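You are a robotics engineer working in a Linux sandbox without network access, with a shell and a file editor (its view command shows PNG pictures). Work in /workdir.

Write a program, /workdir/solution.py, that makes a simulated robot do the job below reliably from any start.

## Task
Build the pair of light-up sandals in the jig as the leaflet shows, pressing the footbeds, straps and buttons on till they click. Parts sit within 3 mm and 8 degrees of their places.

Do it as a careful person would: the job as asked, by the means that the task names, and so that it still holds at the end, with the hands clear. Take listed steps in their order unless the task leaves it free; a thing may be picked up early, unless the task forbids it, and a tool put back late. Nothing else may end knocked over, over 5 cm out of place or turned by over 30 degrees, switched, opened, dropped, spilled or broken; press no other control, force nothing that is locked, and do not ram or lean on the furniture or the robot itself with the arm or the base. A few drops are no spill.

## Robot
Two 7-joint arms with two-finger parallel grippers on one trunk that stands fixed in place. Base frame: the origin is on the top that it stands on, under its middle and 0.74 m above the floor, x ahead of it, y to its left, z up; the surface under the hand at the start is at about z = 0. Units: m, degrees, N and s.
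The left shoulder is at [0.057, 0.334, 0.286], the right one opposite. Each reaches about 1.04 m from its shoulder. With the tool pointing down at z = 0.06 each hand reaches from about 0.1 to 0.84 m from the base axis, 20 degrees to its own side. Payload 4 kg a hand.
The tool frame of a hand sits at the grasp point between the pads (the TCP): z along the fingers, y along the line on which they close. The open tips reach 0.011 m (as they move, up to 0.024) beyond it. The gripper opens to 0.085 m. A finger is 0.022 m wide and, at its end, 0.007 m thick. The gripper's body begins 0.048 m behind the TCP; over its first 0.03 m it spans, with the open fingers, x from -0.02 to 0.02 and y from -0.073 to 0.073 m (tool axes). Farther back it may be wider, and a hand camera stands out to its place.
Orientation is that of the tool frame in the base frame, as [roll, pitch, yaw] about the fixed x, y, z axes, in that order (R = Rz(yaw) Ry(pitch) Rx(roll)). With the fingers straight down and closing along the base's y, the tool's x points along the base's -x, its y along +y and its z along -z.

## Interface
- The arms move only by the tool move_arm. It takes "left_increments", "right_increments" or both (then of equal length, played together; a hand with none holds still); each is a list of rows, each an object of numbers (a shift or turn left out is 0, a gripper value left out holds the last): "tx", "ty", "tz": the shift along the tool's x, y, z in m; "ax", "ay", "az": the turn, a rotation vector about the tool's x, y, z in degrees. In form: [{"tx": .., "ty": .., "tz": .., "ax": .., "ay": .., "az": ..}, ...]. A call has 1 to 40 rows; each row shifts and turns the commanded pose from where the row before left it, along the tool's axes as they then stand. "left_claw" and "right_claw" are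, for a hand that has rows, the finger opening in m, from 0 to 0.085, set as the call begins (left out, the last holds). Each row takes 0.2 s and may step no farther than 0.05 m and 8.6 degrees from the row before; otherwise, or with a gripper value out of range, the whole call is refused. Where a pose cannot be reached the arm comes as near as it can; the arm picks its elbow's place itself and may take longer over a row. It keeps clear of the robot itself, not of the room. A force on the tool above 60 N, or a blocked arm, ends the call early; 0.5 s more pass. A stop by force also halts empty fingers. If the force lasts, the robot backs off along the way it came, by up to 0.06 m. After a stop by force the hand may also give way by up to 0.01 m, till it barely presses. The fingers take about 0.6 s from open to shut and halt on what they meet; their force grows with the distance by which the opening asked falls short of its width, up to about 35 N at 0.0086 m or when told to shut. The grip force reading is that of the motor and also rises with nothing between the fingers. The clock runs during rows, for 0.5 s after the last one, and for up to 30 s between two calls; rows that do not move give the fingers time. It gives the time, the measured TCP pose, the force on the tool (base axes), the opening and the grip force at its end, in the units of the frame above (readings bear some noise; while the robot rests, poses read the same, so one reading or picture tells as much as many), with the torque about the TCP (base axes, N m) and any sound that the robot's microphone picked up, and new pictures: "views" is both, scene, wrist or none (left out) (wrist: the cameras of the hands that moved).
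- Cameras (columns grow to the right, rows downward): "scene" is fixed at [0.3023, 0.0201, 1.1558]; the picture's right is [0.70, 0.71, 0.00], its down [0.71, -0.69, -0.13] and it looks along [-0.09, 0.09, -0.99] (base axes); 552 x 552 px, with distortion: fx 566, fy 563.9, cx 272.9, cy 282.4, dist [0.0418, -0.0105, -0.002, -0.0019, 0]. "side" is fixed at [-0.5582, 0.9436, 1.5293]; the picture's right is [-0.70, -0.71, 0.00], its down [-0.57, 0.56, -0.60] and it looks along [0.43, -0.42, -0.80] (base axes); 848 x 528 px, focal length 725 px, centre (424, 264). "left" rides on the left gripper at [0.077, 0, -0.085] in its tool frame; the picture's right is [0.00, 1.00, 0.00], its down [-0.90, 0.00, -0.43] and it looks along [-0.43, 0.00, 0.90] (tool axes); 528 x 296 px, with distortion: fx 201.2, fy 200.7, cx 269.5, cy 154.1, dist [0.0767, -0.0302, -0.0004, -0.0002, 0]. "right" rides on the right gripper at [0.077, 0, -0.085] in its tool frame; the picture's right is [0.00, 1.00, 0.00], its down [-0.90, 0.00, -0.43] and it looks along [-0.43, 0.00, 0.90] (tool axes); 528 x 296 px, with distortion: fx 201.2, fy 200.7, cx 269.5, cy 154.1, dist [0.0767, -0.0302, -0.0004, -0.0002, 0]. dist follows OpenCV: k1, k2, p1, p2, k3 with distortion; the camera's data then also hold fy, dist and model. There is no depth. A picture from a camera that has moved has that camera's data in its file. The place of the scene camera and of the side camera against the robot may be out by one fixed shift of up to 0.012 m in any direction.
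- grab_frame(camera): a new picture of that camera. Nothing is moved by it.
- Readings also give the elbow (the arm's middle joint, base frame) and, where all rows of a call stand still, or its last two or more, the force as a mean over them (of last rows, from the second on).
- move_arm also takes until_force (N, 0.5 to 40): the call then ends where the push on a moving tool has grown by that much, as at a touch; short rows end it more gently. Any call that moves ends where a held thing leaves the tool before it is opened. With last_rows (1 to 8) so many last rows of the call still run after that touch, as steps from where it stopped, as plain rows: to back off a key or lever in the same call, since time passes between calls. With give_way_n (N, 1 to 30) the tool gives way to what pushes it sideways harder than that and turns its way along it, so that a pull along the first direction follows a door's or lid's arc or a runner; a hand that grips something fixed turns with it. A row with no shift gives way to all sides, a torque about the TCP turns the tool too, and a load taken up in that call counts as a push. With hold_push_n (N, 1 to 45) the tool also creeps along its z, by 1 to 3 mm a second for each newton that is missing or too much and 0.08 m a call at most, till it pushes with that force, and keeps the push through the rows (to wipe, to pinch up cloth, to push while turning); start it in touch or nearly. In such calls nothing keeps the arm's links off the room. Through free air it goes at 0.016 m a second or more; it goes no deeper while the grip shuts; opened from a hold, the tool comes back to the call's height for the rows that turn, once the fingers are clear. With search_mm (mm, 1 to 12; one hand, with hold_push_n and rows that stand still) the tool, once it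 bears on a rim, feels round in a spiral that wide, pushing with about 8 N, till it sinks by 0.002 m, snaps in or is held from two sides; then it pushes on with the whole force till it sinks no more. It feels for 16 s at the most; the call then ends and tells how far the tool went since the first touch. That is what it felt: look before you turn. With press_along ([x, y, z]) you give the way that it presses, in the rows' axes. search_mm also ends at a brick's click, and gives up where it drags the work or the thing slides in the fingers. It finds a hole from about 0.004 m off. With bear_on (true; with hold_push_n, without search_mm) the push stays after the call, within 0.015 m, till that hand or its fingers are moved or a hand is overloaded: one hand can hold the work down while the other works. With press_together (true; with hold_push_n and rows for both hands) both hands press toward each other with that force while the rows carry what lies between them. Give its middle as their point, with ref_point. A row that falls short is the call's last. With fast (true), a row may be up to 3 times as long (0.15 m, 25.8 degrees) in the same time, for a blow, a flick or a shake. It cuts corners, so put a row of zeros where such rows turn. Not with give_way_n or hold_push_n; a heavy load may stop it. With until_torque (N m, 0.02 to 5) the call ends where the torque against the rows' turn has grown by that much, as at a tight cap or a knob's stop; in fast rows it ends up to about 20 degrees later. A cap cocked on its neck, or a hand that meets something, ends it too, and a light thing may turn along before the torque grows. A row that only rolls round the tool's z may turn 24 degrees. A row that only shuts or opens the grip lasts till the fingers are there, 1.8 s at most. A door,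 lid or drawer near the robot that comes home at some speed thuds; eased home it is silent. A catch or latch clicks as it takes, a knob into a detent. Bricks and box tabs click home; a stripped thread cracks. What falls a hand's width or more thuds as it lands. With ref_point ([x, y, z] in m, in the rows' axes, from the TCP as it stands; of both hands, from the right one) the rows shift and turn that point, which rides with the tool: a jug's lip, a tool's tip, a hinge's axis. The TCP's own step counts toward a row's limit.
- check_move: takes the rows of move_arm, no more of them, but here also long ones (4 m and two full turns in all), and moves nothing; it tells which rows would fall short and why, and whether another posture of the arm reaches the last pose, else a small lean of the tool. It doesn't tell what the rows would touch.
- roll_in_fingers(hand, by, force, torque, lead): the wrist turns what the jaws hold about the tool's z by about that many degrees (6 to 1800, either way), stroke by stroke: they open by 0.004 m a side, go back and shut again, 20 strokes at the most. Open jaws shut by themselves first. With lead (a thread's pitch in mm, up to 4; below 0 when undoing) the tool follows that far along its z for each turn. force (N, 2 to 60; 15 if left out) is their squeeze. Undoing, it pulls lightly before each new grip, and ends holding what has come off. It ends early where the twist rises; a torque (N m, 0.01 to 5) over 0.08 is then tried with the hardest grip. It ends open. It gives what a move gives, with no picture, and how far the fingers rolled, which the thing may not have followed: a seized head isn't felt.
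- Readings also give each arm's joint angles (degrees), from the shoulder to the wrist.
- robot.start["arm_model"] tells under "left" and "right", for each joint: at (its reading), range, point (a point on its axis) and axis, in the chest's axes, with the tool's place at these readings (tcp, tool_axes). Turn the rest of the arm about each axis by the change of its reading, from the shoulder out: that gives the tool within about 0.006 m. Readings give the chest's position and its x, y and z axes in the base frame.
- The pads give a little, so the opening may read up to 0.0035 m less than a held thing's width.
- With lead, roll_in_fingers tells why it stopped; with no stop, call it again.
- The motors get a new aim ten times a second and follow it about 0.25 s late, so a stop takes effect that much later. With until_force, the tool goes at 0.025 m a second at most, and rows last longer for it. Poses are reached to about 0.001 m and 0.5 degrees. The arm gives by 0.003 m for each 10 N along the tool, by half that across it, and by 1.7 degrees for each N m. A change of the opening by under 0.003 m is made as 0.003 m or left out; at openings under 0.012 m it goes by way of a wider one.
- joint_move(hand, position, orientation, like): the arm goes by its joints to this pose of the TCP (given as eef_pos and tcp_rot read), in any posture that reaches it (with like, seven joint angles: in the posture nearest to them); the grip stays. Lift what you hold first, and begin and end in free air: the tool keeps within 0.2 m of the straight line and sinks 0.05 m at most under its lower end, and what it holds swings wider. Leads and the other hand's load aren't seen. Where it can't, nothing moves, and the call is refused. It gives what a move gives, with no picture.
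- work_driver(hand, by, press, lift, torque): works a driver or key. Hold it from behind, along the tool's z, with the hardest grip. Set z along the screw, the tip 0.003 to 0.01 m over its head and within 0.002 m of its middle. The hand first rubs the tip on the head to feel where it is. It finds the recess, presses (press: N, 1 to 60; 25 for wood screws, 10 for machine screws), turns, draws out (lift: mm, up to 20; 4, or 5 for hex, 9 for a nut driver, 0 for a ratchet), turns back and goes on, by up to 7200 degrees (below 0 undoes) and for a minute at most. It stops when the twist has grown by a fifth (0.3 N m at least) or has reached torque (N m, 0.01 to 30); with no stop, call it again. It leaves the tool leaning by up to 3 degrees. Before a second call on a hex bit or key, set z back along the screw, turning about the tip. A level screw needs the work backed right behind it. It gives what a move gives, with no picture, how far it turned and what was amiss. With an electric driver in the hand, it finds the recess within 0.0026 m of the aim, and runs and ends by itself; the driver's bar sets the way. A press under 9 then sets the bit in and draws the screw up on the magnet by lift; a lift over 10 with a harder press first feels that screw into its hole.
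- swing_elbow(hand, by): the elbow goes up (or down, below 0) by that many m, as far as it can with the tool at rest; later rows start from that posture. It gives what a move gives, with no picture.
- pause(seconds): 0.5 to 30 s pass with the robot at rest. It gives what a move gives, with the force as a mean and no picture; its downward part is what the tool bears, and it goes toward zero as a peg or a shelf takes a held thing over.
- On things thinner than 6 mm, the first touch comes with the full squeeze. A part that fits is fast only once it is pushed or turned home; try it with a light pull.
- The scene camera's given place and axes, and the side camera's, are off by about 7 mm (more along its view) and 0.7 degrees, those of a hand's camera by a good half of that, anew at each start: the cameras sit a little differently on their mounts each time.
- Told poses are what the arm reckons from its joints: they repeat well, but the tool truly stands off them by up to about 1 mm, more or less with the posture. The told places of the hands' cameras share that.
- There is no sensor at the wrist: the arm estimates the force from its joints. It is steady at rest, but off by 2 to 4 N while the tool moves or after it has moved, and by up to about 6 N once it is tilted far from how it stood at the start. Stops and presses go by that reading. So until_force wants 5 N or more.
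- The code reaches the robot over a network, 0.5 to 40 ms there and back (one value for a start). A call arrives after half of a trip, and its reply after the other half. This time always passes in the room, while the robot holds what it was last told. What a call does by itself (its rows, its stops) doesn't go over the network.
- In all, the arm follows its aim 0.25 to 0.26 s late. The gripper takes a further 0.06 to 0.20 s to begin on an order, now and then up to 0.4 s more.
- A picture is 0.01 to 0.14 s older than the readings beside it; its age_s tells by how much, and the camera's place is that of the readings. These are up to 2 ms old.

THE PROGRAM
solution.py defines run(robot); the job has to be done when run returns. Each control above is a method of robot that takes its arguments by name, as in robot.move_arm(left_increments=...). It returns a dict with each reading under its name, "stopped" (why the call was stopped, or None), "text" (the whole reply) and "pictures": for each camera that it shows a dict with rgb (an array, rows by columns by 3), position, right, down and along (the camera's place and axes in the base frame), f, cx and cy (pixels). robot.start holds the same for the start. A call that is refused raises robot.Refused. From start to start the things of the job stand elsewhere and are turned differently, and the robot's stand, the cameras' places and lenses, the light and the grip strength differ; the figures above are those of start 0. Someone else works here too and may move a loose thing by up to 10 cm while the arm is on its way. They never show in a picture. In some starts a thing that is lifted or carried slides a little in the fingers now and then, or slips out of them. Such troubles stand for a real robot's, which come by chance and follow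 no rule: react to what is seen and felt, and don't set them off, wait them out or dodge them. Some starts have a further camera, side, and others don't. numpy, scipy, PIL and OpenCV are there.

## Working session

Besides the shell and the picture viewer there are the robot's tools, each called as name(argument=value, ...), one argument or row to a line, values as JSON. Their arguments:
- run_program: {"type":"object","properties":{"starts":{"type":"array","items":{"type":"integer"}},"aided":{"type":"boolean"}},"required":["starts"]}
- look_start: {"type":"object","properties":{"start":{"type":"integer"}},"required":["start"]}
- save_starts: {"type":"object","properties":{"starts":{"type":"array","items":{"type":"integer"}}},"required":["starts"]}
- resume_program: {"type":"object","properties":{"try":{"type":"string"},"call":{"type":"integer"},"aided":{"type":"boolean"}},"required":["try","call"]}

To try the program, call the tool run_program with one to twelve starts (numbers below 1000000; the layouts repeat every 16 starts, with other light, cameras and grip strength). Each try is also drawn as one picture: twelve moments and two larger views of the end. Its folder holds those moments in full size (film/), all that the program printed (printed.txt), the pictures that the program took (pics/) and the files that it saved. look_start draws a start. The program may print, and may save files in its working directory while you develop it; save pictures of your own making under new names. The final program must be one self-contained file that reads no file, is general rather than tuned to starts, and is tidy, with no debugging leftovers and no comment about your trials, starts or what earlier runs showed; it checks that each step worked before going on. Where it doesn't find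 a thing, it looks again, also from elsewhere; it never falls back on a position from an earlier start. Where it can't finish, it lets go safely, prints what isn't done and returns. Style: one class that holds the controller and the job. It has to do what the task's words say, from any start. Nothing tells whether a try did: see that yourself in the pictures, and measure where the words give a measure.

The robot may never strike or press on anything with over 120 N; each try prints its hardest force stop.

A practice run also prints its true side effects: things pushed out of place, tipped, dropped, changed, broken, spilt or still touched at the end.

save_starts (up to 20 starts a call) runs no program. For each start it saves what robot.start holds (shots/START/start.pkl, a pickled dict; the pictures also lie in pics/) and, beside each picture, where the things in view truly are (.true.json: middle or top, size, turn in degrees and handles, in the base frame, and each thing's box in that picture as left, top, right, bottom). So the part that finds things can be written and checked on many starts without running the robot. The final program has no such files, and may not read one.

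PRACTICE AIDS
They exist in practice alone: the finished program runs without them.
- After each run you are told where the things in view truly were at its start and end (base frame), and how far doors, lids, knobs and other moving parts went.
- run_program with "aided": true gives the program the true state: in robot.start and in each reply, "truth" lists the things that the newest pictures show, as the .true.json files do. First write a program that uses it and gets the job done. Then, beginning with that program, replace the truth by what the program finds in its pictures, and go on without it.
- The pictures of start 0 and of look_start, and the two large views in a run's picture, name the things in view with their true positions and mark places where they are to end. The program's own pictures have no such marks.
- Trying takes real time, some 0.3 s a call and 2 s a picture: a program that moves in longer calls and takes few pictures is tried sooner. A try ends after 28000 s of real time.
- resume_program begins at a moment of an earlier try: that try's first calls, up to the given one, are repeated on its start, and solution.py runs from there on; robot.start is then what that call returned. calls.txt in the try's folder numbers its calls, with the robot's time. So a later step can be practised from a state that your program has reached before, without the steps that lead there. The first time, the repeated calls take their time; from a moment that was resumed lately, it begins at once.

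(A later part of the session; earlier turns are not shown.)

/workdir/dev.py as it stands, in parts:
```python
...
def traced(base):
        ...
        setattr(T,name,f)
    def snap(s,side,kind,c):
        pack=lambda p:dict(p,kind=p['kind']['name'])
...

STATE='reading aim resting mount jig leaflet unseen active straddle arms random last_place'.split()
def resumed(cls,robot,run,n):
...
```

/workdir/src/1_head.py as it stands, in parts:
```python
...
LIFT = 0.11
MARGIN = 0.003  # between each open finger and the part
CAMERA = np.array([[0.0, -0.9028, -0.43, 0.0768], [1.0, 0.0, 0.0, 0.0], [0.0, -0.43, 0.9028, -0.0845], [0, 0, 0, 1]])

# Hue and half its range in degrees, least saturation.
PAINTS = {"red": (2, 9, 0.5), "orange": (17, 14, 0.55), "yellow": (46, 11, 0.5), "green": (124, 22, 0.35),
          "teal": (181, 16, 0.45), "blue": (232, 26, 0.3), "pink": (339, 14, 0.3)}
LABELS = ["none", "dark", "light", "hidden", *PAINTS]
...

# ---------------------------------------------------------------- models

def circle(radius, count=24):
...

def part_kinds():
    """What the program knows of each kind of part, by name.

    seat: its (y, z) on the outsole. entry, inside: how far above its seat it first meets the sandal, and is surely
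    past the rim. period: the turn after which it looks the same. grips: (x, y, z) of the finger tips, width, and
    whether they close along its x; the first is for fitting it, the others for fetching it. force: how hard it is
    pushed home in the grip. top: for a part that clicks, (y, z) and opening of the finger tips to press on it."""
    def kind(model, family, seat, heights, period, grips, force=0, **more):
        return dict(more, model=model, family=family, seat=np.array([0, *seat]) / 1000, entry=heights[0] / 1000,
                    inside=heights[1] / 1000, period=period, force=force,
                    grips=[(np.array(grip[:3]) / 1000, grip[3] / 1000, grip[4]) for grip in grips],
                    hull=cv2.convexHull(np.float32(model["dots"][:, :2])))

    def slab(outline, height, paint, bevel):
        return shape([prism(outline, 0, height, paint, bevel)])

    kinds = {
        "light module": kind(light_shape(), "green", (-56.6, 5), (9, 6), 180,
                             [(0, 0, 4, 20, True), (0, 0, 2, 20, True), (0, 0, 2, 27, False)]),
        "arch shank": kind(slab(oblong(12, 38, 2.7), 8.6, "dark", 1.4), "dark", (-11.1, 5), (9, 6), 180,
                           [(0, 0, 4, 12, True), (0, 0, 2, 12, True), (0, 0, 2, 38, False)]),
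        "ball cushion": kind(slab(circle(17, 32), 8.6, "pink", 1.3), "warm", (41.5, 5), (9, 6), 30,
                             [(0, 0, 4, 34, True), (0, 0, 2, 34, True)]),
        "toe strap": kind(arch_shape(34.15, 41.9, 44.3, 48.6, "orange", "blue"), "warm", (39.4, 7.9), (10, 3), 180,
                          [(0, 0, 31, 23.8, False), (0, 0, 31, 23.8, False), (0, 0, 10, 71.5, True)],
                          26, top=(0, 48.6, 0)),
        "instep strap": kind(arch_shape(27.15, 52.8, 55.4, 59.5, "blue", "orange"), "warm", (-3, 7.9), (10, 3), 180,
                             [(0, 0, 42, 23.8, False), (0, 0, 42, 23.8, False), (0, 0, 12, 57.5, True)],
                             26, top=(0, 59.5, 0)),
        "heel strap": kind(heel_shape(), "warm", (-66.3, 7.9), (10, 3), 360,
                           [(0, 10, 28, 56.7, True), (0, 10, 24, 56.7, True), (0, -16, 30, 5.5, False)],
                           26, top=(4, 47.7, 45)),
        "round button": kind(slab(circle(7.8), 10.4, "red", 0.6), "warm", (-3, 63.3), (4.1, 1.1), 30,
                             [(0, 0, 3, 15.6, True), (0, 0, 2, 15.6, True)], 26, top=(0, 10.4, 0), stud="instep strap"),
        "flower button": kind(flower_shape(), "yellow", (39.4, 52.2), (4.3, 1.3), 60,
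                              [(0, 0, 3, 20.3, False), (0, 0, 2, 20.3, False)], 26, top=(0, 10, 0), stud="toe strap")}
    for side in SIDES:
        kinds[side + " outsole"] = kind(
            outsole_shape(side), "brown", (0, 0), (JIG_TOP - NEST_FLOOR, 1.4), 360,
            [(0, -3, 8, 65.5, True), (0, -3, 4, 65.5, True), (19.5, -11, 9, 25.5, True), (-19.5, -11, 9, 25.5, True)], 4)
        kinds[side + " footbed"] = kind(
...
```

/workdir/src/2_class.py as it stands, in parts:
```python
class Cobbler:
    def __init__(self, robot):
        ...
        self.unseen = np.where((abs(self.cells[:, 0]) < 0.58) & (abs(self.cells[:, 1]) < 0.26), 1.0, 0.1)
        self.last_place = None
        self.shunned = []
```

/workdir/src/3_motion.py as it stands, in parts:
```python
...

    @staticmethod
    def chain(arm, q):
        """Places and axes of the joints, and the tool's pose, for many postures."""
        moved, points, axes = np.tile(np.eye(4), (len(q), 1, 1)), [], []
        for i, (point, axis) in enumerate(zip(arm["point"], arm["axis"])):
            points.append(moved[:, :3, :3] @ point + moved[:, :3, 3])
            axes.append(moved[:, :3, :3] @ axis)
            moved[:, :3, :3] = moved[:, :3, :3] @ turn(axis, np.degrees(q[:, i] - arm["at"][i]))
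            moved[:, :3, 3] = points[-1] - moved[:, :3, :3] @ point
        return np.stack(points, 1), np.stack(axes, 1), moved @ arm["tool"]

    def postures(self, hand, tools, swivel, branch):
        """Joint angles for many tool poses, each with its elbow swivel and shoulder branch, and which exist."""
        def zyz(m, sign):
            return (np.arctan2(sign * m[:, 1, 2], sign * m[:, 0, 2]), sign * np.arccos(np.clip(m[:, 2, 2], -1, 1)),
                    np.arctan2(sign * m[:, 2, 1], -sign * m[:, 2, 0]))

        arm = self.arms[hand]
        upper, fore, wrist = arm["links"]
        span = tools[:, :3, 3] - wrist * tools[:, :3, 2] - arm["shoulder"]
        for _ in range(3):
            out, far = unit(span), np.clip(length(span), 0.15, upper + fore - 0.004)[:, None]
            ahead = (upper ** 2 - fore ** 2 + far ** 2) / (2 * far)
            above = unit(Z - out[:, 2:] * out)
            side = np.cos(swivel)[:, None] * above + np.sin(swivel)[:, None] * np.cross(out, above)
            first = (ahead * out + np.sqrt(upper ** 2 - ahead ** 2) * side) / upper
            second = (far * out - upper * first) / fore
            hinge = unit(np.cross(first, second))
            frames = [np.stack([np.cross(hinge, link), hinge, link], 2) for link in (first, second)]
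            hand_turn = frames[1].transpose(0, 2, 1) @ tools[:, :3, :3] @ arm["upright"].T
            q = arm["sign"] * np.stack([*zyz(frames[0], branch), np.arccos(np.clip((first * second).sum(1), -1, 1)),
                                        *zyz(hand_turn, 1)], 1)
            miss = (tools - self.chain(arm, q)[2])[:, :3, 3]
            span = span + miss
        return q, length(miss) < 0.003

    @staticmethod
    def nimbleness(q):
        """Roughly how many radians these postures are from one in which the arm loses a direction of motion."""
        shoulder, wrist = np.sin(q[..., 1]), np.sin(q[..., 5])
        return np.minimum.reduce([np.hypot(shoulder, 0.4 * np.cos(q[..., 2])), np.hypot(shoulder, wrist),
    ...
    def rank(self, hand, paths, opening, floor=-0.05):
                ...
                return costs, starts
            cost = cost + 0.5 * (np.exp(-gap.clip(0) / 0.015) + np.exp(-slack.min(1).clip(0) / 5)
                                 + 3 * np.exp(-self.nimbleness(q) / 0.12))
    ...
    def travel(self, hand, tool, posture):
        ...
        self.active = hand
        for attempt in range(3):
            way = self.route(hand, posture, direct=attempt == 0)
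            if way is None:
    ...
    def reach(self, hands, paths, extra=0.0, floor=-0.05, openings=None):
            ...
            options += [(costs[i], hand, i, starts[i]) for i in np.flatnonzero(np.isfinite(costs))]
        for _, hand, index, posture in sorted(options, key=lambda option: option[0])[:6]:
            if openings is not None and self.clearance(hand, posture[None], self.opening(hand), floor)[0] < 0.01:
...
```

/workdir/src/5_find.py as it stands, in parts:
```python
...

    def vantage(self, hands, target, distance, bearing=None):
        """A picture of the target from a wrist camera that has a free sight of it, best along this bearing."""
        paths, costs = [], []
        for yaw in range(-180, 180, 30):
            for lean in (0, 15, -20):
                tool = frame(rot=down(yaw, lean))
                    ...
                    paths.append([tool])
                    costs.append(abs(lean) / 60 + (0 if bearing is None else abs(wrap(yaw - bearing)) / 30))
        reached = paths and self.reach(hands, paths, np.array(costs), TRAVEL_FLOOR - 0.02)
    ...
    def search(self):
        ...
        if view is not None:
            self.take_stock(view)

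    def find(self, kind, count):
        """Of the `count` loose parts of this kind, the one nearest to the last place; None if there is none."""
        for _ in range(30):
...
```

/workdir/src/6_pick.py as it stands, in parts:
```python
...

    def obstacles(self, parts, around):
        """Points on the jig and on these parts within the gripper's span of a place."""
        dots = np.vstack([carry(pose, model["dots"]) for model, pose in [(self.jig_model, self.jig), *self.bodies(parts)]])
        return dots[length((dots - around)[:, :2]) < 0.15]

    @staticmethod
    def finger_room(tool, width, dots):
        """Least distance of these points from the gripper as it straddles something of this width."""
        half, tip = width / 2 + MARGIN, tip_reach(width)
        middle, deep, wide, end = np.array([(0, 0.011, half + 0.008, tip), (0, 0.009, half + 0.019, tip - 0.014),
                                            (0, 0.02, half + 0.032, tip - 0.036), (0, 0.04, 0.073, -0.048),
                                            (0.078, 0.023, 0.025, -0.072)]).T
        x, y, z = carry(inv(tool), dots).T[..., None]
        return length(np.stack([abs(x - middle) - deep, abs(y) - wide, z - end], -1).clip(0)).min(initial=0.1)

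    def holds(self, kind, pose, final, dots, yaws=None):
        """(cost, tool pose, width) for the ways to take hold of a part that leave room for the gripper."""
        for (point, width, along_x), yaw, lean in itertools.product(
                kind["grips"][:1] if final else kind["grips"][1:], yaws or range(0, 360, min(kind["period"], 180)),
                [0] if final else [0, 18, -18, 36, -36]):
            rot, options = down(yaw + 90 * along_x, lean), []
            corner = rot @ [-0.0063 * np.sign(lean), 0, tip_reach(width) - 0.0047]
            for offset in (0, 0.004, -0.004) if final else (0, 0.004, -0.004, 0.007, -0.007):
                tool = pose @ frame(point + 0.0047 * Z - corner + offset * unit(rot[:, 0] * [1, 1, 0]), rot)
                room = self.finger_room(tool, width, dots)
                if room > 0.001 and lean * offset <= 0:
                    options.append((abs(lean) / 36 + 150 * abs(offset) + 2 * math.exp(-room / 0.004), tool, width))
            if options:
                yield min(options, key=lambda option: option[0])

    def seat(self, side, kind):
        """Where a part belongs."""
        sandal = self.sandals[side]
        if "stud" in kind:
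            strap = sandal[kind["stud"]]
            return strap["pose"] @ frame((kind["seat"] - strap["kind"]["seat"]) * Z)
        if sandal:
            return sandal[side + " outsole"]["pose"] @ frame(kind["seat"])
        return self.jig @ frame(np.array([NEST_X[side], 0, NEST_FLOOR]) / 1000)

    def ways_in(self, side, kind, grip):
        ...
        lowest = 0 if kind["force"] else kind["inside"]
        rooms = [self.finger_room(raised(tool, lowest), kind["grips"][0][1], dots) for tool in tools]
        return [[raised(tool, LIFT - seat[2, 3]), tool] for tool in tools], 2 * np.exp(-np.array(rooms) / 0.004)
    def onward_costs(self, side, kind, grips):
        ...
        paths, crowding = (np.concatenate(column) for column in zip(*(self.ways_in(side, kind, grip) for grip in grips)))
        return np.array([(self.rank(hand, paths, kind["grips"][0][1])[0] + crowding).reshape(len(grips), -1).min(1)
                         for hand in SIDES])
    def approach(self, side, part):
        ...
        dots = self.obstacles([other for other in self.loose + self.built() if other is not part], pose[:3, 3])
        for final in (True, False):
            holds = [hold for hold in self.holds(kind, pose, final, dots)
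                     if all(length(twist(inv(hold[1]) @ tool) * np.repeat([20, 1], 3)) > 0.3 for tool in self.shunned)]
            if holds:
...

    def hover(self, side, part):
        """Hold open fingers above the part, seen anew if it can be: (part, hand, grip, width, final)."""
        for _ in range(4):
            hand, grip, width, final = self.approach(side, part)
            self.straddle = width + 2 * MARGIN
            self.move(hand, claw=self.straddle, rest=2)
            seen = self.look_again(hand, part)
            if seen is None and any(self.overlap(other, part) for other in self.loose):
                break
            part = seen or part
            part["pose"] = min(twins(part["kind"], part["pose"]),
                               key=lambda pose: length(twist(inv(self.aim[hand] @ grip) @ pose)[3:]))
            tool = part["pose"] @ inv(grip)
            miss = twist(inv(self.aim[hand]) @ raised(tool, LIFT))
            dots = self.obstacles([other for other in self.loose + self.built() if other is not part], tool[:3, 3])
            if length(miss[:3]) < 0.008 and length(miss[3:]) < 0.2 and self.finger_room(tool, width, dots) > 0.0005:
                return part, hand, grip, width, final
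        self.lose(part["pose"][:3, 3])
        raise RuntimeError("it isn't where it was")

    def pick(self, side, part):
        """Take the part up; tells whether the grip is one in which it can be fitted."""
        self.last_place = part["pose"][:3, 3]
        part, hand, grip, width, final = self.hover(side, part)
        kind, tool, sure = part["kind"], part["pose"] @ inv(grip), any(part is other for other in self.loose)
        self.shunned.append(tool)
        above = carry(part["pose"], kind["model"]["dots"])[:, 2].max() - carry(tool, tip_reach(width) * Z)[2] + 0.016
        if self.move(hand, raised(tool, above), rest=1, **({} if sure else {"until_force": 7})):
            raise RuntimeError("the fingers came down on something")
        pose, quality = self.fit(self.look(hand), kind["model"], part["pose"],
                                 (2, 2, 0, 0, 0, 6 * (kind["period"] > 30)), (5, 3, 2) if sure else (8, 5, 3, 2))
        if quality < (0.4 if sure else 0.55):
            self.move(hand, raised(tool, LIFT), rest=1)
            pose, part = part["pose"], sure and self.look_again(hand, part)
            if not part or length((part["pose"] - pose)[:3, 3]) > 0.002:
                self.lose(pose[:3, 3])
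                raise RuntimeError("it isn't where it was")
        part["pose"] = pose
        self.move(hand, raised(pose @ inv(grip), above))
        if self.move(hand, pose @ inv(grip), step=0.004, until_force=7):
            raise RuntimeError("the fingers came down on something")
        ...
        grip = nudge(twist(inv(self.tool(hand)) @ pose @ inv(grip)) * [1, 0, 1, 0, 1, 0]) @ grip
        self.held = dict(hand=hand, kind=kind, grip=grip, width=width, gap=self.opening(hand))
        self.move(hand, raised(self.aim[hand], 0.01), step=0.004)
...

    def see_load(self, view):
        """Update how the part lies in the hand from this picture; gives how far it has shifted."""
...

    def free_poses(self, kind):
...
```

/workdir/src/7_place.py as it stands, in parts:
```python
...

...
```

```bash
cd /workdir && cp -r src old/src_017 && cat > tmp/e.py <<'E'
from ed import *
rep('1_head.py','MARGIN = 0.003  # between each open finger and the part\n','MARGIN = 0.003  # between each open finger and the part\nLEANS = (-38, 56)  # how far the hand can lean with its finger tips at the bench\n')
rep('1_head.py','''"teal": (181, 16, 0.45), "blue": (232, 26, 0.3), "pink": (339, 14, 0.3)}''','''"teal": (181, 16, 0.45), "blue": (232, 26, 0.3), "pink": (339, 14, 0.3), "brown": (31, 9, 0.4)}''')
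rep('1_head.py','''# ---------------------------------------------------------------- models
''','''def tip_height(tool, width):
    """Height of the lowest point of the round finger tips as they straddle something of this width."""
    corners = itertools.product((-0.0063, 0.0063), np.multiply((-1, 1), width / 2 + MARGIN + 0.008), [tip_reach(width)])
    return carry(tool, np.array(list(corners)) - 0.0047 * Z)[:, 2].min() - 0.0047


def upright_lean(grip):
    """The lean of the hand at which a part in this grip stands upright."""
    return math.degrees(math.atan2(grip[0, 2], -grip[2, 2]))


def on_bench(pose):
    return pose[2, 2] > 0.9999 and abs(pose[2, 3]) < 0.001


# ---------------------------------------------------------------- models
''')
between('1_head.py','def part_kinds():',None,'''def part_kinds():
    """What the program knows of each kind of part, by name.

    seat: its (y, z) on the outsole. entry, inside: how far above its seat it first meets the sandal, and is surely
    past the rim. period: the turn after which it looks the same. grip: (x, y, z) of the finger tips while fitting it,
    its width there, and whether they close along its x. handles: likewise, the middles of the faces by which it can
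    be fetched. force: how hard it is pushed home in the grip. top: for a part that clicks, (y, z) and opening of the
    finger tips to press on it."""
    def kind(model, family, seat, heights, period, grips, force=0, **more):
        grips = [(np.array(grip[:3]) / 1000, grip[3] / 1000, grip[4]) for grip in grips]
        paints = [LABELS[label] for label in set(model["labels"]) if LABELS[label] in PAINTS]
        return dict(more, model=model, family=family, seat=np.array([0, *seat]) / 1000, entry=heights[0] / 1000,
                    inside=heights[1] / 1000, period=period, force=force, grip=grips[0], handles=grips[1:], paints=paints)

    def slab(outline, height, paint, bevel):
        return shape([prism(outline, 0, height, paint, bevel)])

    kinds = {
        "light module": kind(light_shape(), "green", (-56.6, 5), (9, 6), 180,
                             [(0, 0, 4, 20, True), (0, 0, 4.3, 20, True), (0, 0, 4.3, 27, False)]),
        "arch shank": kind(slab(oblong(12, 38, 2.7), 8.6, "dark", 1.4), "dark", (-11.1, 5), (9, 6), 180,
                           [(0, 0, 4, 12, True), (0, 0, 4.3, 38, False), *((0, y, 4.3, 12, True) for y in (0, -12, 12))]),
        "ball cushion": kind(slab(circle(17, 32), 8.6, "pink", 1.3), "warm", (41.5, 5), (9, 6), 30,
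                             [(0, 0, 4, 34, True), (0, 0, 4.3, 34, True)]),
        "toe strap": kind(arch_shape(34.15, 41.9, 44.3, 48.6, "orange", "blue"), "warm", (39.4, 7.9), (10, 3), 180,
                          [(0, 0, 31, 23.8, False), (0, 0, 39, 23.8, False), (0, 0, 17, 71.5, True)],
                          26, top=(0, 48.6, 0)),
        "instep strap": kind(arch_shape(27.15, 52.8, 55.4, 59.5, "blue", "orange"), "warm", (-3, 7.9), (10, 3), 180,
                             [(0, 0, 42, 23.8, False), (0, 0, 50, 23.8, False), (0, 0, 19, 57.5, True)],
                             26, top=(0, 59.5, 0)),
        "heel strap": kind(heel_shape(), "warm", (-66.3, 7.9), (10, 3), 360,
                           [(0, 10, 28, 56.7, True), (0, 11, 33, 56.7, True), (0, -16, 37, 5.5, False)],
                           26, top=(4, 47.7, 45)),
        "round button": kind(slab(circle(7.8), 10.4, "red", 0.6), "warm", (-3, 63.3), (4.1, 1.1), 30,
                             [(0, 0, 3, 15.6, True), (0, 0, 5.2, 15.6, True)], 26, top=(0, 10.4, 0), stud="instep strap"),
        "flower button": kind(flower_shape(), "yellow", (39.4, 52.2), (4.3, 1.3), 60,
                              [(0, 0, 3, 20.3, False), (0, 0, 7.4, 20.3, False), (0, 0, 7.4, 22, True)],
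                              26, top=(0, 10, 0), stud="toe strap")}
    for side in SIDES:
        kinds[side + " outsole"] = dict(kind(
            outsole_shape(side), "brown", (0, 0), (JIG_TOP - NEST_FLOOR, 1.4), 360,
            [(0, -3, 8, 65.5, True), (0, -3, 11, 65.5, True), *((x, -11, 16, 25.5, True) for x in (-19.5, 19.5))], 4),
            paints=["brown"])
        kinds[side + " footbed"] = kind(
            footbed_shape(side), "teal", (0, BED_FLOOR), (SOLE_TOP - BED_FLOOR, 0.9), 360,
            [(0, -5, 4.8, 47, True), (0, -5, 4.8, 47, True), (0, 40, 4.8, 59, True), (0, -50, 4.8, 44, True)],
            26, top=(-5, 9.65, 0))
    return {name: dict(kind, name=name) for name, kind in kinds.items()}


''')
rep('2_class.py','''        self.last_place = None
''','''        self.interest = np.ones(len(self.cells))
        self.last_place = None
        self.fallen = False
''')
rep('3_motion.py','cost = cost + 0.5 * (np.exp(-gap.clip(0) / 0.015) +','cost = cost + 0.5 * (6 * np.exp(-gap.clip(0) / 0.01) +')
rep('3_motion.py','for attempt in range(3):\n            way','for attempt in range(2):\n            way')
rep('3_motion.py','key=lambda option: option[0])[:6]:','key=lambda option: option[0])[:12]:')
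rep('5_find.py','''    def vantage(self, hands, target, distance, bearing=None):
        """A picture of the target from a wrist camera that has a free sight of it, best along this bearing."""''','''    def vantage(self, hands, target, distance, bearing, slant=0):
        """A picture of the target from a wrist camera that has a free sight of it, best at this bearing and lean."""''')
rep('5_find.py','for lean in (0, 15, -20):','for lean in (0, 15, -25):')
rep('5_find.py','costs.append(abs(lean) / 60 + (0 if bearing is None else abs(wrap(yaw - bearing)) / 30))','costs.append(abs(lean - slant) / 40 + abs(wrap(yaw - bearing)) / 30)')
between('5_find.py','    @staticmethod\n    def overlap(a, b):',None,'''    @staticmethod
    def overlap(a, b):
        """Whether the middle of one part lies on the other."""
        dots = [np.float32(carry(part["pose"], part["kind"]["model"]["dots"][::4])[:, :2]) for part in (a, b)]
        return length((a["pose"] - b["pose"])[:2, 3]) < 0.12 and any(
            cv2.pointPolygonTest(cv2.convexHull(p), q.mean(0).tolist(), True) > -0.008 for p, q in (dots, dots[::-1]))

    def take_stock(self, view):
        """Merge what this picture shows into the list of loose parts, and mark that piece of bench as seen.

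        While a part is known to have fallen, nothing new is taken at first sight: it may lie any way up."""
        for part in self.detect(view):
            olds = [old for old in self.loose if self.overlap(old, part)]
            if all(part["worth"] > old["worth"] - 0.1 for old in olds) and (olds or not self.fallen):
                self.loose = [old for old in self.loose if not self.overlap(old, part)] + [part]
        cells, eye = carry(self.jig, self.cells), view["camera"][:3, 3]
        free = ~self.silhouette(view, view["hiders"] + self.bodies(self.built()), 25)
        odd = self.unexplained(view, [paint for paint in PAINTS if paint != "brown"])[0] > 0.7
        odd = cv2.dilate(cv2.erode(np.uint8(odd), np.ones((3, 3))), np.ones((21, 21)))
        free, odd = (cv2.remap(np.float32(image), np.float32(self.project(view, cells))[None], None, cv2.INTER_NEAREST)[0]
                     for image in (np.pad(free[15:-15, 15:-15], 15), odd))
        near = np.clip((0.5 - length(cells - eye)) / 0.2, 0, 1)
        near *= self.room_gap(np.linspace(cells + 0.01 * Z, eye, 12)).min(0) > 0
        self.unseen = np.maximum(self.unseen * (1 - 0.9 * free * near), 3 * odd * near * self.interest)

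    def forget(self, part):
        self.loose = [other for other in self.loose if other is not part]

    def lose(self, place, fallen=False):
        """The part being worked on is somewhere around this place."""
        self.last_place = place * [1, 1, 0]
        self.fallen |= fallen
        around = np.exp(-(length(carry(self.jig, self.cells) - self.last_place) / 0.15) ** 2)
        self.unseen, self.interest = self.unseen + 2 * around, np.maximum(self.interest, around)

    def search(self):
        """Look at the piece of bench that is least known, the nearer to the last place the better; gives the view."""
        cells = carry(self.jig, self.cells)
        self.unseen *= self.room_gap(cells) > 0
        near = np.exp(-(length(cells[:, None] - cells) / 0.09) ** 2)
        best = (near @ self.unseen * (self.unseen > 0) * np.exp(-length(cells - self.last_place) / 0.5)).argmax()
        self.unseen *= 1 - 0.5 * near[best]
        self.interest *= 1 - 0.7 * near[best]
        view = self.vantage(SIDES, cells[best], 0.29, self.random.uniform(-180, 180))
        if view is not None:
            self.take_stock(view)
        return view

    def stock(self, kind):
        """The likeliest loose parts of this kind, as many as are still needed, and whether that is all of them."""
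        count = sum(name == kind["name"] for _, name in self.todo())
        parts = sorted((part for part in self.loose if part["kind"] is kind), key=lambda part: -part["worth"])
        return parts[:count], len(parts) >= count

    def survey(self):
        """Look over the bench till all the parts have been seen."""
        self.last_place = self.jig[:3, 3]
        for _ in range(24):
            if self.unseen.max() < 1.5 and all(self.stock(kind)[1] for kind in self.kinds.values()):
                break
            view = self.search()
            self.last_place = self.last_place if view is None else view["camera"][:3, 3] * [1, 1, 0]

    def find(self, kind):
        """The loose part of this kind that is nearest to the last place; None if there is none."""
        studied = []
        for _ in range(30):
            if self.stock(kind)[1] and not self.fallen:
                break
            view = self.search()
            if view is not None and (self.fallen or not self.stock(kind)[1]):
                clues = [clue for clue in self.clues(view, kind) if sum(length(clue - old) < 0.03 for old in studied) < 2]
                if clues:
                    studied.append(min(clues, key=lambda clue: length(clue - self.last_place)))
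                    self.study(kind, studied[-1])
        return min(self.stock(kind)[0], key=lambda part: length(part["pose"][:3, 3] - self.last_place), default=None)

    # ------------------------------------------------------------ finding a part that has fallen

    def unexplained(self, view, paints):
        """How well each spot fits one of these paints, where no known part does or stands in the way; and where."""
        known = self.loose + [part for part in self.built() if set(paints) & set(part["kind"]["paints"])
                              or part["kind"]["model"]["dots"][:, 2].max() + part["pose"][2, 3] > 0.04]
        clear = ~self.silhouette(view, view["hiders"] + self.bodies(known), 7)
        return np.max([self.likeness(view["rgb"], paint) for paint in paints], axis=0) * clear, clear

    def clues(self, view, kind):
        return []

''')
between('6_pick.py','    def obstacles(','    def seat(','''    def obstacles(self, parts, around):
        """Points on the jig and on these parts within the gripper's span of a place."""
        dots = np.vstack([carry(pose, model["dots"]) for model, pose in [(self.jig_model, self.jig), *self.bodies(parts)]])
        return dots[length((dots - around)[:, :2]) < np.minimum(0.11 + 2 * dots[:, 2], 0.2)]

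    @staticmethod
    def finger_room(tool, width, dots):
        """Least distance of these points from the gripper as it straddles something of this width."""
        half, tip = width / 2 + MARGIN, tip_reach(width)
        x, y, z = carry(inv(tool), dots).T
        boxes = [(0, 0.011, half + 0.008, tip), (0, 0.009, half + 0.019, tip - 0.014), (0, 0.02, half + 0.032, tip - 0.036),
                 (0, 0.04, 0.073, -0.048), (0.078, 0.023, 0.025, -0.072), (-0.04, 0.028, 0.03, -0.097)]
        return math.sqrt(min(((abs(x - middle) - deep).clip(0) ** 2 + (abs(y) - wide).clip(0) ** 2
                              + (z - end).clip(0) ** 2).min(initial=0.01) for middle, deep, wide, end in boxes))

    def fitting_holds(self, kind, pose, dots, yaws=None):
        """(cost, tool pose, width) for the ways to take an upright part so that it can be fitted."""
        point, width, along_x = kind["grip"]
        for yaw in yaws or range(0, 360, min(kind["period"], 180)):
            options = []
            for offset in (0, 0.004, -0.004):
                tool = pose @ frame(point, down(yaw + 90 * along_x)) @ frame([offset, 0, -tip_reach(width)])
                room = self.finger_room(tool, width, dots)
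                if room > 0.001:
                    options.append((150 * abs(offset) + 2 * math.exp(-room / 0.004), tool, width))
            if options:
                yield min(options, key=lambda option: option[0])

    def fetching_holds(self, kind, pose, dots):
        """Likewise for the ways to take a part, however it lies, so that it can be set down more nearly upright."""
        own = carry(pose, kind["model"]["dots"])
        for (point, width, along_x), yaw, lean in itertools.product(
                kind["handles"], range(0, 360, min(kind["period"], 180)), (0, 14, -14, 26, -26, 38, 47, *LEANS)):
            axis, tip = pose[:3, :3] @ turn(Z, yaw + 90 * along_x) @ Y, tip_reach(width)
            slope, options = math.degrees(math.asin(np.clip(axis[2], -1, 1))), []
            rot = down(math.degrees(math.atan2(-axis[0], axis[1]))) @ turn(X, -slope) @ turn(Y, lean)
            wanted = upright_lean(rot.T @ pose[:3, :3])
            cost = abs(lean) / 36 + abs(slope) / 20 + abs(wanted - np.clip(wanted, *LEANS)) / 12
            for offset, depth in itertools.product((0, 0.004, -0.004, 0.008, -0.008), (0.007, 0.001)):
                tool = frame(carry(pose, point), rot) @ frame([offset, 0, depth - tip])
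                tool = raised(tool, max(own[:, 2].min() + 0.002 - tip_height(tool, width), 0))
                x, _, z = carry(inv(tool) @ pose, point)
                inset = min(0.0095 - abs(x), tip - z)
                if abs(slope) < 35 and inset > -0.0015:
                    options.append((cost + 100 * abs(x) + math.exp(-inset / 0.002), tool))
            for cost, tool in sorted(options, key=lambda option: option[0]):
                _, y, z = carry(inv(tool), own).T
                near = np.vstack([dots, own[(abs(y) > width / 2 + 0.002) & (z < tip - 0.014) | (z < -0.045)]])
                room = self.finger_room(tool, width, near)
                if room > 0.001 and self.finger_room(raised(tool, 0.02), width, near) > 0.001:
                    yield cost + 2 * math.exp(-room / 0.004), tool, width
                    break

''')
rep('6_pick.py','rooms = [self.finger_room(raised(tool, lowest), kind["grips"][0][1], dots)','rooms = [self.finger_room(raised(tool, lowest), kind["grip"][1], dots)')
rep('6_pick.py','self.rank(hand, paths, kind["grips"][0][1])[0]','self.rank(hand, paths, kind["grip"][1])[0]')
rep('6_pick.py','''        for final in (True, False):
            holds = [hold for hold in self.holds(kind, pose, final, dots)
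''','''        for final in (True, False) if on_bench(pose) else [False]:
            holds = [hold for hold in (self.fitting_holds if final else self.fetching_holds)(kind, pose, dots)
''')
between('6_pick.py','    def hover(','    def see_load(','''    def hover(self, side, part):
        """Hold open fingers above the part, seen anew if it can be: (part, hand, grip, width, final)."""
        for _ in range(4):
            hand, grip, width, final = self.approach(side, part)
            self.straddle = width + 2 * MARGIN
            self.move(hand, claw=self.straddle, rest=2)
            seen = self.look_again(hand, part) if on_bench(part["pose"]) else part
            if seen is None and any(self.overlap(other, part) for other in self.loose):
                break
            part = seen or part
            part["pose"] = min(twins(part["kind"], part["pose"]),
                               key=lambda pose: length(twist(inv(self.aim[hand] @ grip) @ pose)[3:]))
            tool = part["pose"] @ inv(grip)
            miss = twist(inv(self.aim[hand]) @ raised(tool, LIFT))
            dots = self.obstacles([other for other in self.loose + self.built() if other is not part], tool[:3, 3])
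            if length(miss[:3]) < 0.008 and length(miss[3:]) < 0.2 and self.finger_room(tool, width, dots) > 0.0005:
                return part, hand, grip, width, final
        self.lose(part["pose"][:3, 3])
        raise RuntimeError("it isn't where it was")

    def look_closely(self, hand, part):
        """The part with its pose as it is seen from just above; raises if it isn't there."""
        kind, pose, sure = part["kind"], part["pose"], any(part is other for other in self.loose)
        pose, quality = self.fit(self.look(hand), kind["model"], pose, (2, 2, 0, 0, 0, 6 * (kind["period"] > 30)),
                                 (5, 3, 2) if sure else (8, 5, 3, 2))
        if quality < (0.4 if sure else 0.55):
            self.rise(hand)
            pose, part = part["pose"], sure and self.look_again(hand, part)
            if not part or length((part["pose"] - pose)[:3, 3]) > 0.002:
                self.lose(pose[:3, 3])
                raise RuntimeError("it isn't where it was")
        part["pose"] = pose
        return part

    def pick(self, side, part):
        """Take the part up; tells whether the grip is one in which it can be fitted."""
        self.last_place = part["pose"][:3, 3]
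        part, hand, grip, width, final = self.hover(side, part)
        kind, tool = part["kind"], part["pose"] @ inv(grip)
        self.shunned.append(tool)
        above = carry(part["pose"], kind["model"]["dots"])[:, 2].max() - tip_height(tool, width) + 0.016
        touched = self.move(hand, raised(tool, above), rest=1, until_force=7)
        if not touched and on_bench(part["pose"]):
            part = self.look_closely(hand, part)
            tool = part["pose"] @ inv(grip)
            self.move(hand, raised(tool, above))
        self.forget(part)
        if touched or self.move(hand, tool, step=0.004, until_force=7) or not self.grasp(hand, kind, grip, width, tool):
            self.lose(part["pose"][:3, 3], fallen=True)
            raise RuntimeError("the fingers didn't get hold of it")
        self.move(hand, raised(self.aim[hand], 0.01), step=0.004)
        self.rise(hand)
        if final:
            self.see_load(self.look(hand))
        return final

    def grasp(self, hand, kind, grip, width, tool):
        """Close the fingers, which are meant to be at this tool pose; tells whether they hold the part."""
        for _ in range(4):
            before = self.opening(hand)
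            self.move(hand, claw=width - SQUEEZE, rest=3)
            if abs(self.opening(hand) - before) < 0.0003:
                break
        if self.is_empty(hand, width) or self.opening(hand) > width + 0.005:
            return False
        grip = nudge(twist(inv(self.tool(hand)) @ tool) * [1, 0, 1, 0, 1, 0]) @ grip
        self.held = dict(hand=hand, kind=kind, grip=grip, width=width, gap=self.opening(hand), slid=False)
        self.feel_load()
        return True

    def is_empty(self, hand, width):
        return self.reading[hand + "_finger_force"] < 1.5 or self.opening(hand) < max(width - SQUEEZE, 0) + 0.0005

    def feel_load(self):
        """Follow the held part as it squashes or springs back between the fingers; raises if it is gone."""
        held, hand = self.held, self.held["hand"]
        force, gap = self.reading[hand + "_finger_force"], self.opening(hand)
        if self.is_empty(hand, held["width"]):
            self.held = None
            self.lose(self.tool(hand)[:3, 3], fallen=True)
            raise RuntimeError("it slipped out of the fingers")
        grip = raised(held["grip"], tip_reach(gap) - tip_reach(held["gap"]))
        share = min((gap + force / PAD_STIFFNESS) / held["width"], 1)
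        held.update(grip=grip, gap=gap, model=squashed(held["kind"]["model"], grip, share))

''')
rep('6_pick.py',', gap=self.opening(hand), slid=False)',', gap=self.opening(hand))')
rep('1_head.py','LEANS = (','SQUEEZE = 0.011  # by which the opening asked for falls short of the part\nLEANS = (')
between('6_pick.py','    def free_poses(',None,'''    def free_poses(self, kind, rest):
        """Poses on the bench in which a part that rests so would lie clear of everything, with their costs."""
        tree = cKDTree(np.vstack([carry(pose, model["dots"])[:, :2] for model, pose in
                                  [(self.jig_model, self.jig), *self.bodies(self.loose + self.built())]]))
        dots = carry(rest, kind["model"]["dots"][::len(kind["model"]["dots"]) // 60 + 1])
        for cell, unseen in zip(self.cells, self.unseen):
            place = carry(self.jig, cell) * [1, 1, 0]
            if abs(cell[1]) < 0.25 and abs(cell[0]) < 0.55 and abs(cell[:2]).max() > 0.12:
                spans = [length((place - arm["shoulder"])[:2]) for arm in self.arms.values()]
                for yaw in range(0, 360, 45):
                    points = carry(frame(place, yaw=yaw), dots)
                    room = min(tree.query(points[:, :2])[0].min(), self.room_gap(points).min())
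                    if room > 0.015:
                        awkward = sum(max(0.3 - span, span - 0.62, 0) for span in spans)
                        yield 10 * awkward + unseen + 2 * math.exp(-room / 0.02), frame(place, yaw=yaw) @ rest

    def set_aside(self, side):
        """Put the held part down on a free spot, as nearly upright as the hand can lean.

        If it is upright and meant for a side, the spot is one from which a hand can take it to its seat."""
        hand, kind, grip, width = (self.held[key] for key in ("hand", "kind", "grip", "width"))
        wanted = upright_lean(grip)
        for attempt in range(8):
            lean = np.clip(wanted, *np.multiply(LEANS, 1 - attempt // 2 * 0.2))
            rest = frame(rot=down(0, lean)) @ grip
            upright, dots = abs(lean - wanted) < 10, carry(rest, kind["model"]["dots"])
            rest = frame([*-dots.mean(0)[:2], -dots[:, 2].min()]) @ rest
            above = max(-tip_height(rest @ inv(grip), width), 0)
            spots = sorted(self.free_poses(kind, rest), key=lambda spot: spot[0] + self.random.uniform(0, 0.5 + attempt))
            paths, costs, regrips = [], [], []
            for cost, pose in spots[:120]:
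                tool, dots = raised(pose @ inv(grip), above), self.obstacles(self.loose + self.built(), pose[:3, 3])
                flat = frame(pose[:3, 3] * [1, 1, 0], yaw=heading(pose))
                holds = list(self.fitting_holds(kind, flat, dots, (0, 180)))
                if len(holds) == 2 and self.finger_room(tool, width, dots) > 0.006:
                    paths.append([raised(tool, LIFT), tool])
                    costs.append(cost + holds[0][0])
                    regrips += [[raised(hold[1], LIFT), hold[1]] for hold in holds]
                    next_grips = [inv(hold[1]) @ flat for hold in holds]
            if paths and side and upright:
                again = np.array([self.rank(other, regrips, OPEN)[0].reshape(-1, 2) for other in SIDES])
                costs = costs + (again + self.onward_costs(side, kind, next_grips)[:, None]).min((0, 2)).clip(0, 20)
            reached = paths and self.reach([hand], paths, np.array(costs))
            if reached and self.put_down(paths[reached[1]][1], upright):
                return
        raise RuntimeError("there is no free spot for it")

    def put_down(self, tool, upright):
        """Lower the held part to the bench and let go of it, unless a new picture shows something in the way."""
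        hand, kind, width, pose = self.held["hand"], self.held["kind"], self.held["width"], tool @ self.held["grip"]
        self.take_stock(self.look(hand))
        dots = self.obstacles(self.loose, tool[:3, 3])
        gap = cKDTree(carry(pose, kind["model"]["dots"])[:, :2]).query(dots[:, :2])[0].min(initial=1)
        if gap < 0.008 or self.finger_room(tool, width, dots) < 0.003:
            return False
        self.move(hand, raised(tool, 0.025))
        self.move(hand, raised(tool, -0.006), step=0.003, until_force=5)
        self.last_place = pose[:3, 3] * [1, 1, 0]
        if upright and abs(self.tool(hand) - tool)[2, 3] < 0.004:
            self.loose.append(dict(kind=kind, pose=frame(self.last_place, yaw=heading(pose)), worth=1.0))
        else:
            self.lose(self.last_place, fallen=True)
        self.let_go(hand)
        return True

''')
rep('7_place.py','''    def install(self, side, kind, count):
        """Bring one of `count` like parts to its seat,''','''    def install(self, side, kind):
        """Bring a part of this kind to its seat,''')
rep('7_place.py','self.find(kind, count)','self.find(kind)')
rep('7_place.py','self.install(side, self.kinds[name], sum(name == other for _, other in self.todo()))','self.install(side, self.kinds[name])')
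rep('7_place.py','''            self.take_stock(view)

    def finish''','''            self.take_stock(view)
        self.survey()

    def finish''')
rep('7_place.py','"""Find the jig and the leaflet, and learn how both hands\' cameras sit."""','"""Find the jig and the leaflet, learn how both hands\' cameras sit, and find the parts."""')
E
./py tmp/e.py && python3 build.py && sed -i "s/def snap(s,side,kind,c):/def snap(s,side,kind):/; s/random last_place'.split/random last_place interest'.split/" dev.py && cat sim.py | head -60
```

```text
"""Kinematic dry run: a fake robot that replays nothing, to catch exceptions up to the first picture."""
import sys,types,numpy as np,tools,dev
from main import *
for s in map(int,sys.argv[1:]):
    st=tools.load(s); c=Cobbler(types.SimpleNamespace(start=st))
    views=[c.as_view(n,p) for n,p in st['pictures'].items()]; c.find_jig(views); c.find_leaflet([v for v in views if v['name'] in SIDES])
    got=[]; c.travel=lambda h,t,q:(got.append(c.route(h,q,True)),True)[1]; c.look=lambda h:1
    c.park('right'); print(s,[c.vantage([h],c.jig[:3,3],0.25,b) for h in SIDES for b in (0,100,-100)],[None if g is None else len(g) for g in got])
```

```bash
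cd /workdir && ls && wc -l src/*
```

```text
__pycache__
build.py
dev.py
ed.py
fv.py
main.py
old
pics
py
rect.py
rl.py
runs
shots
sim.py
so.py
solution.py
src
start0
t3.py
t4.py
t6.py
t7.py
t8.py
t9.py
tmp
tools.py
  368 src/1_head.py
   26 src/2_class.py
  275 src/3_motion.py
  199 src/4_vision.py
  321 src/5_find.py
  298 src/6_pick.py
  140 src/7_place.py
    3 src/9_end.py
 1630 total
```

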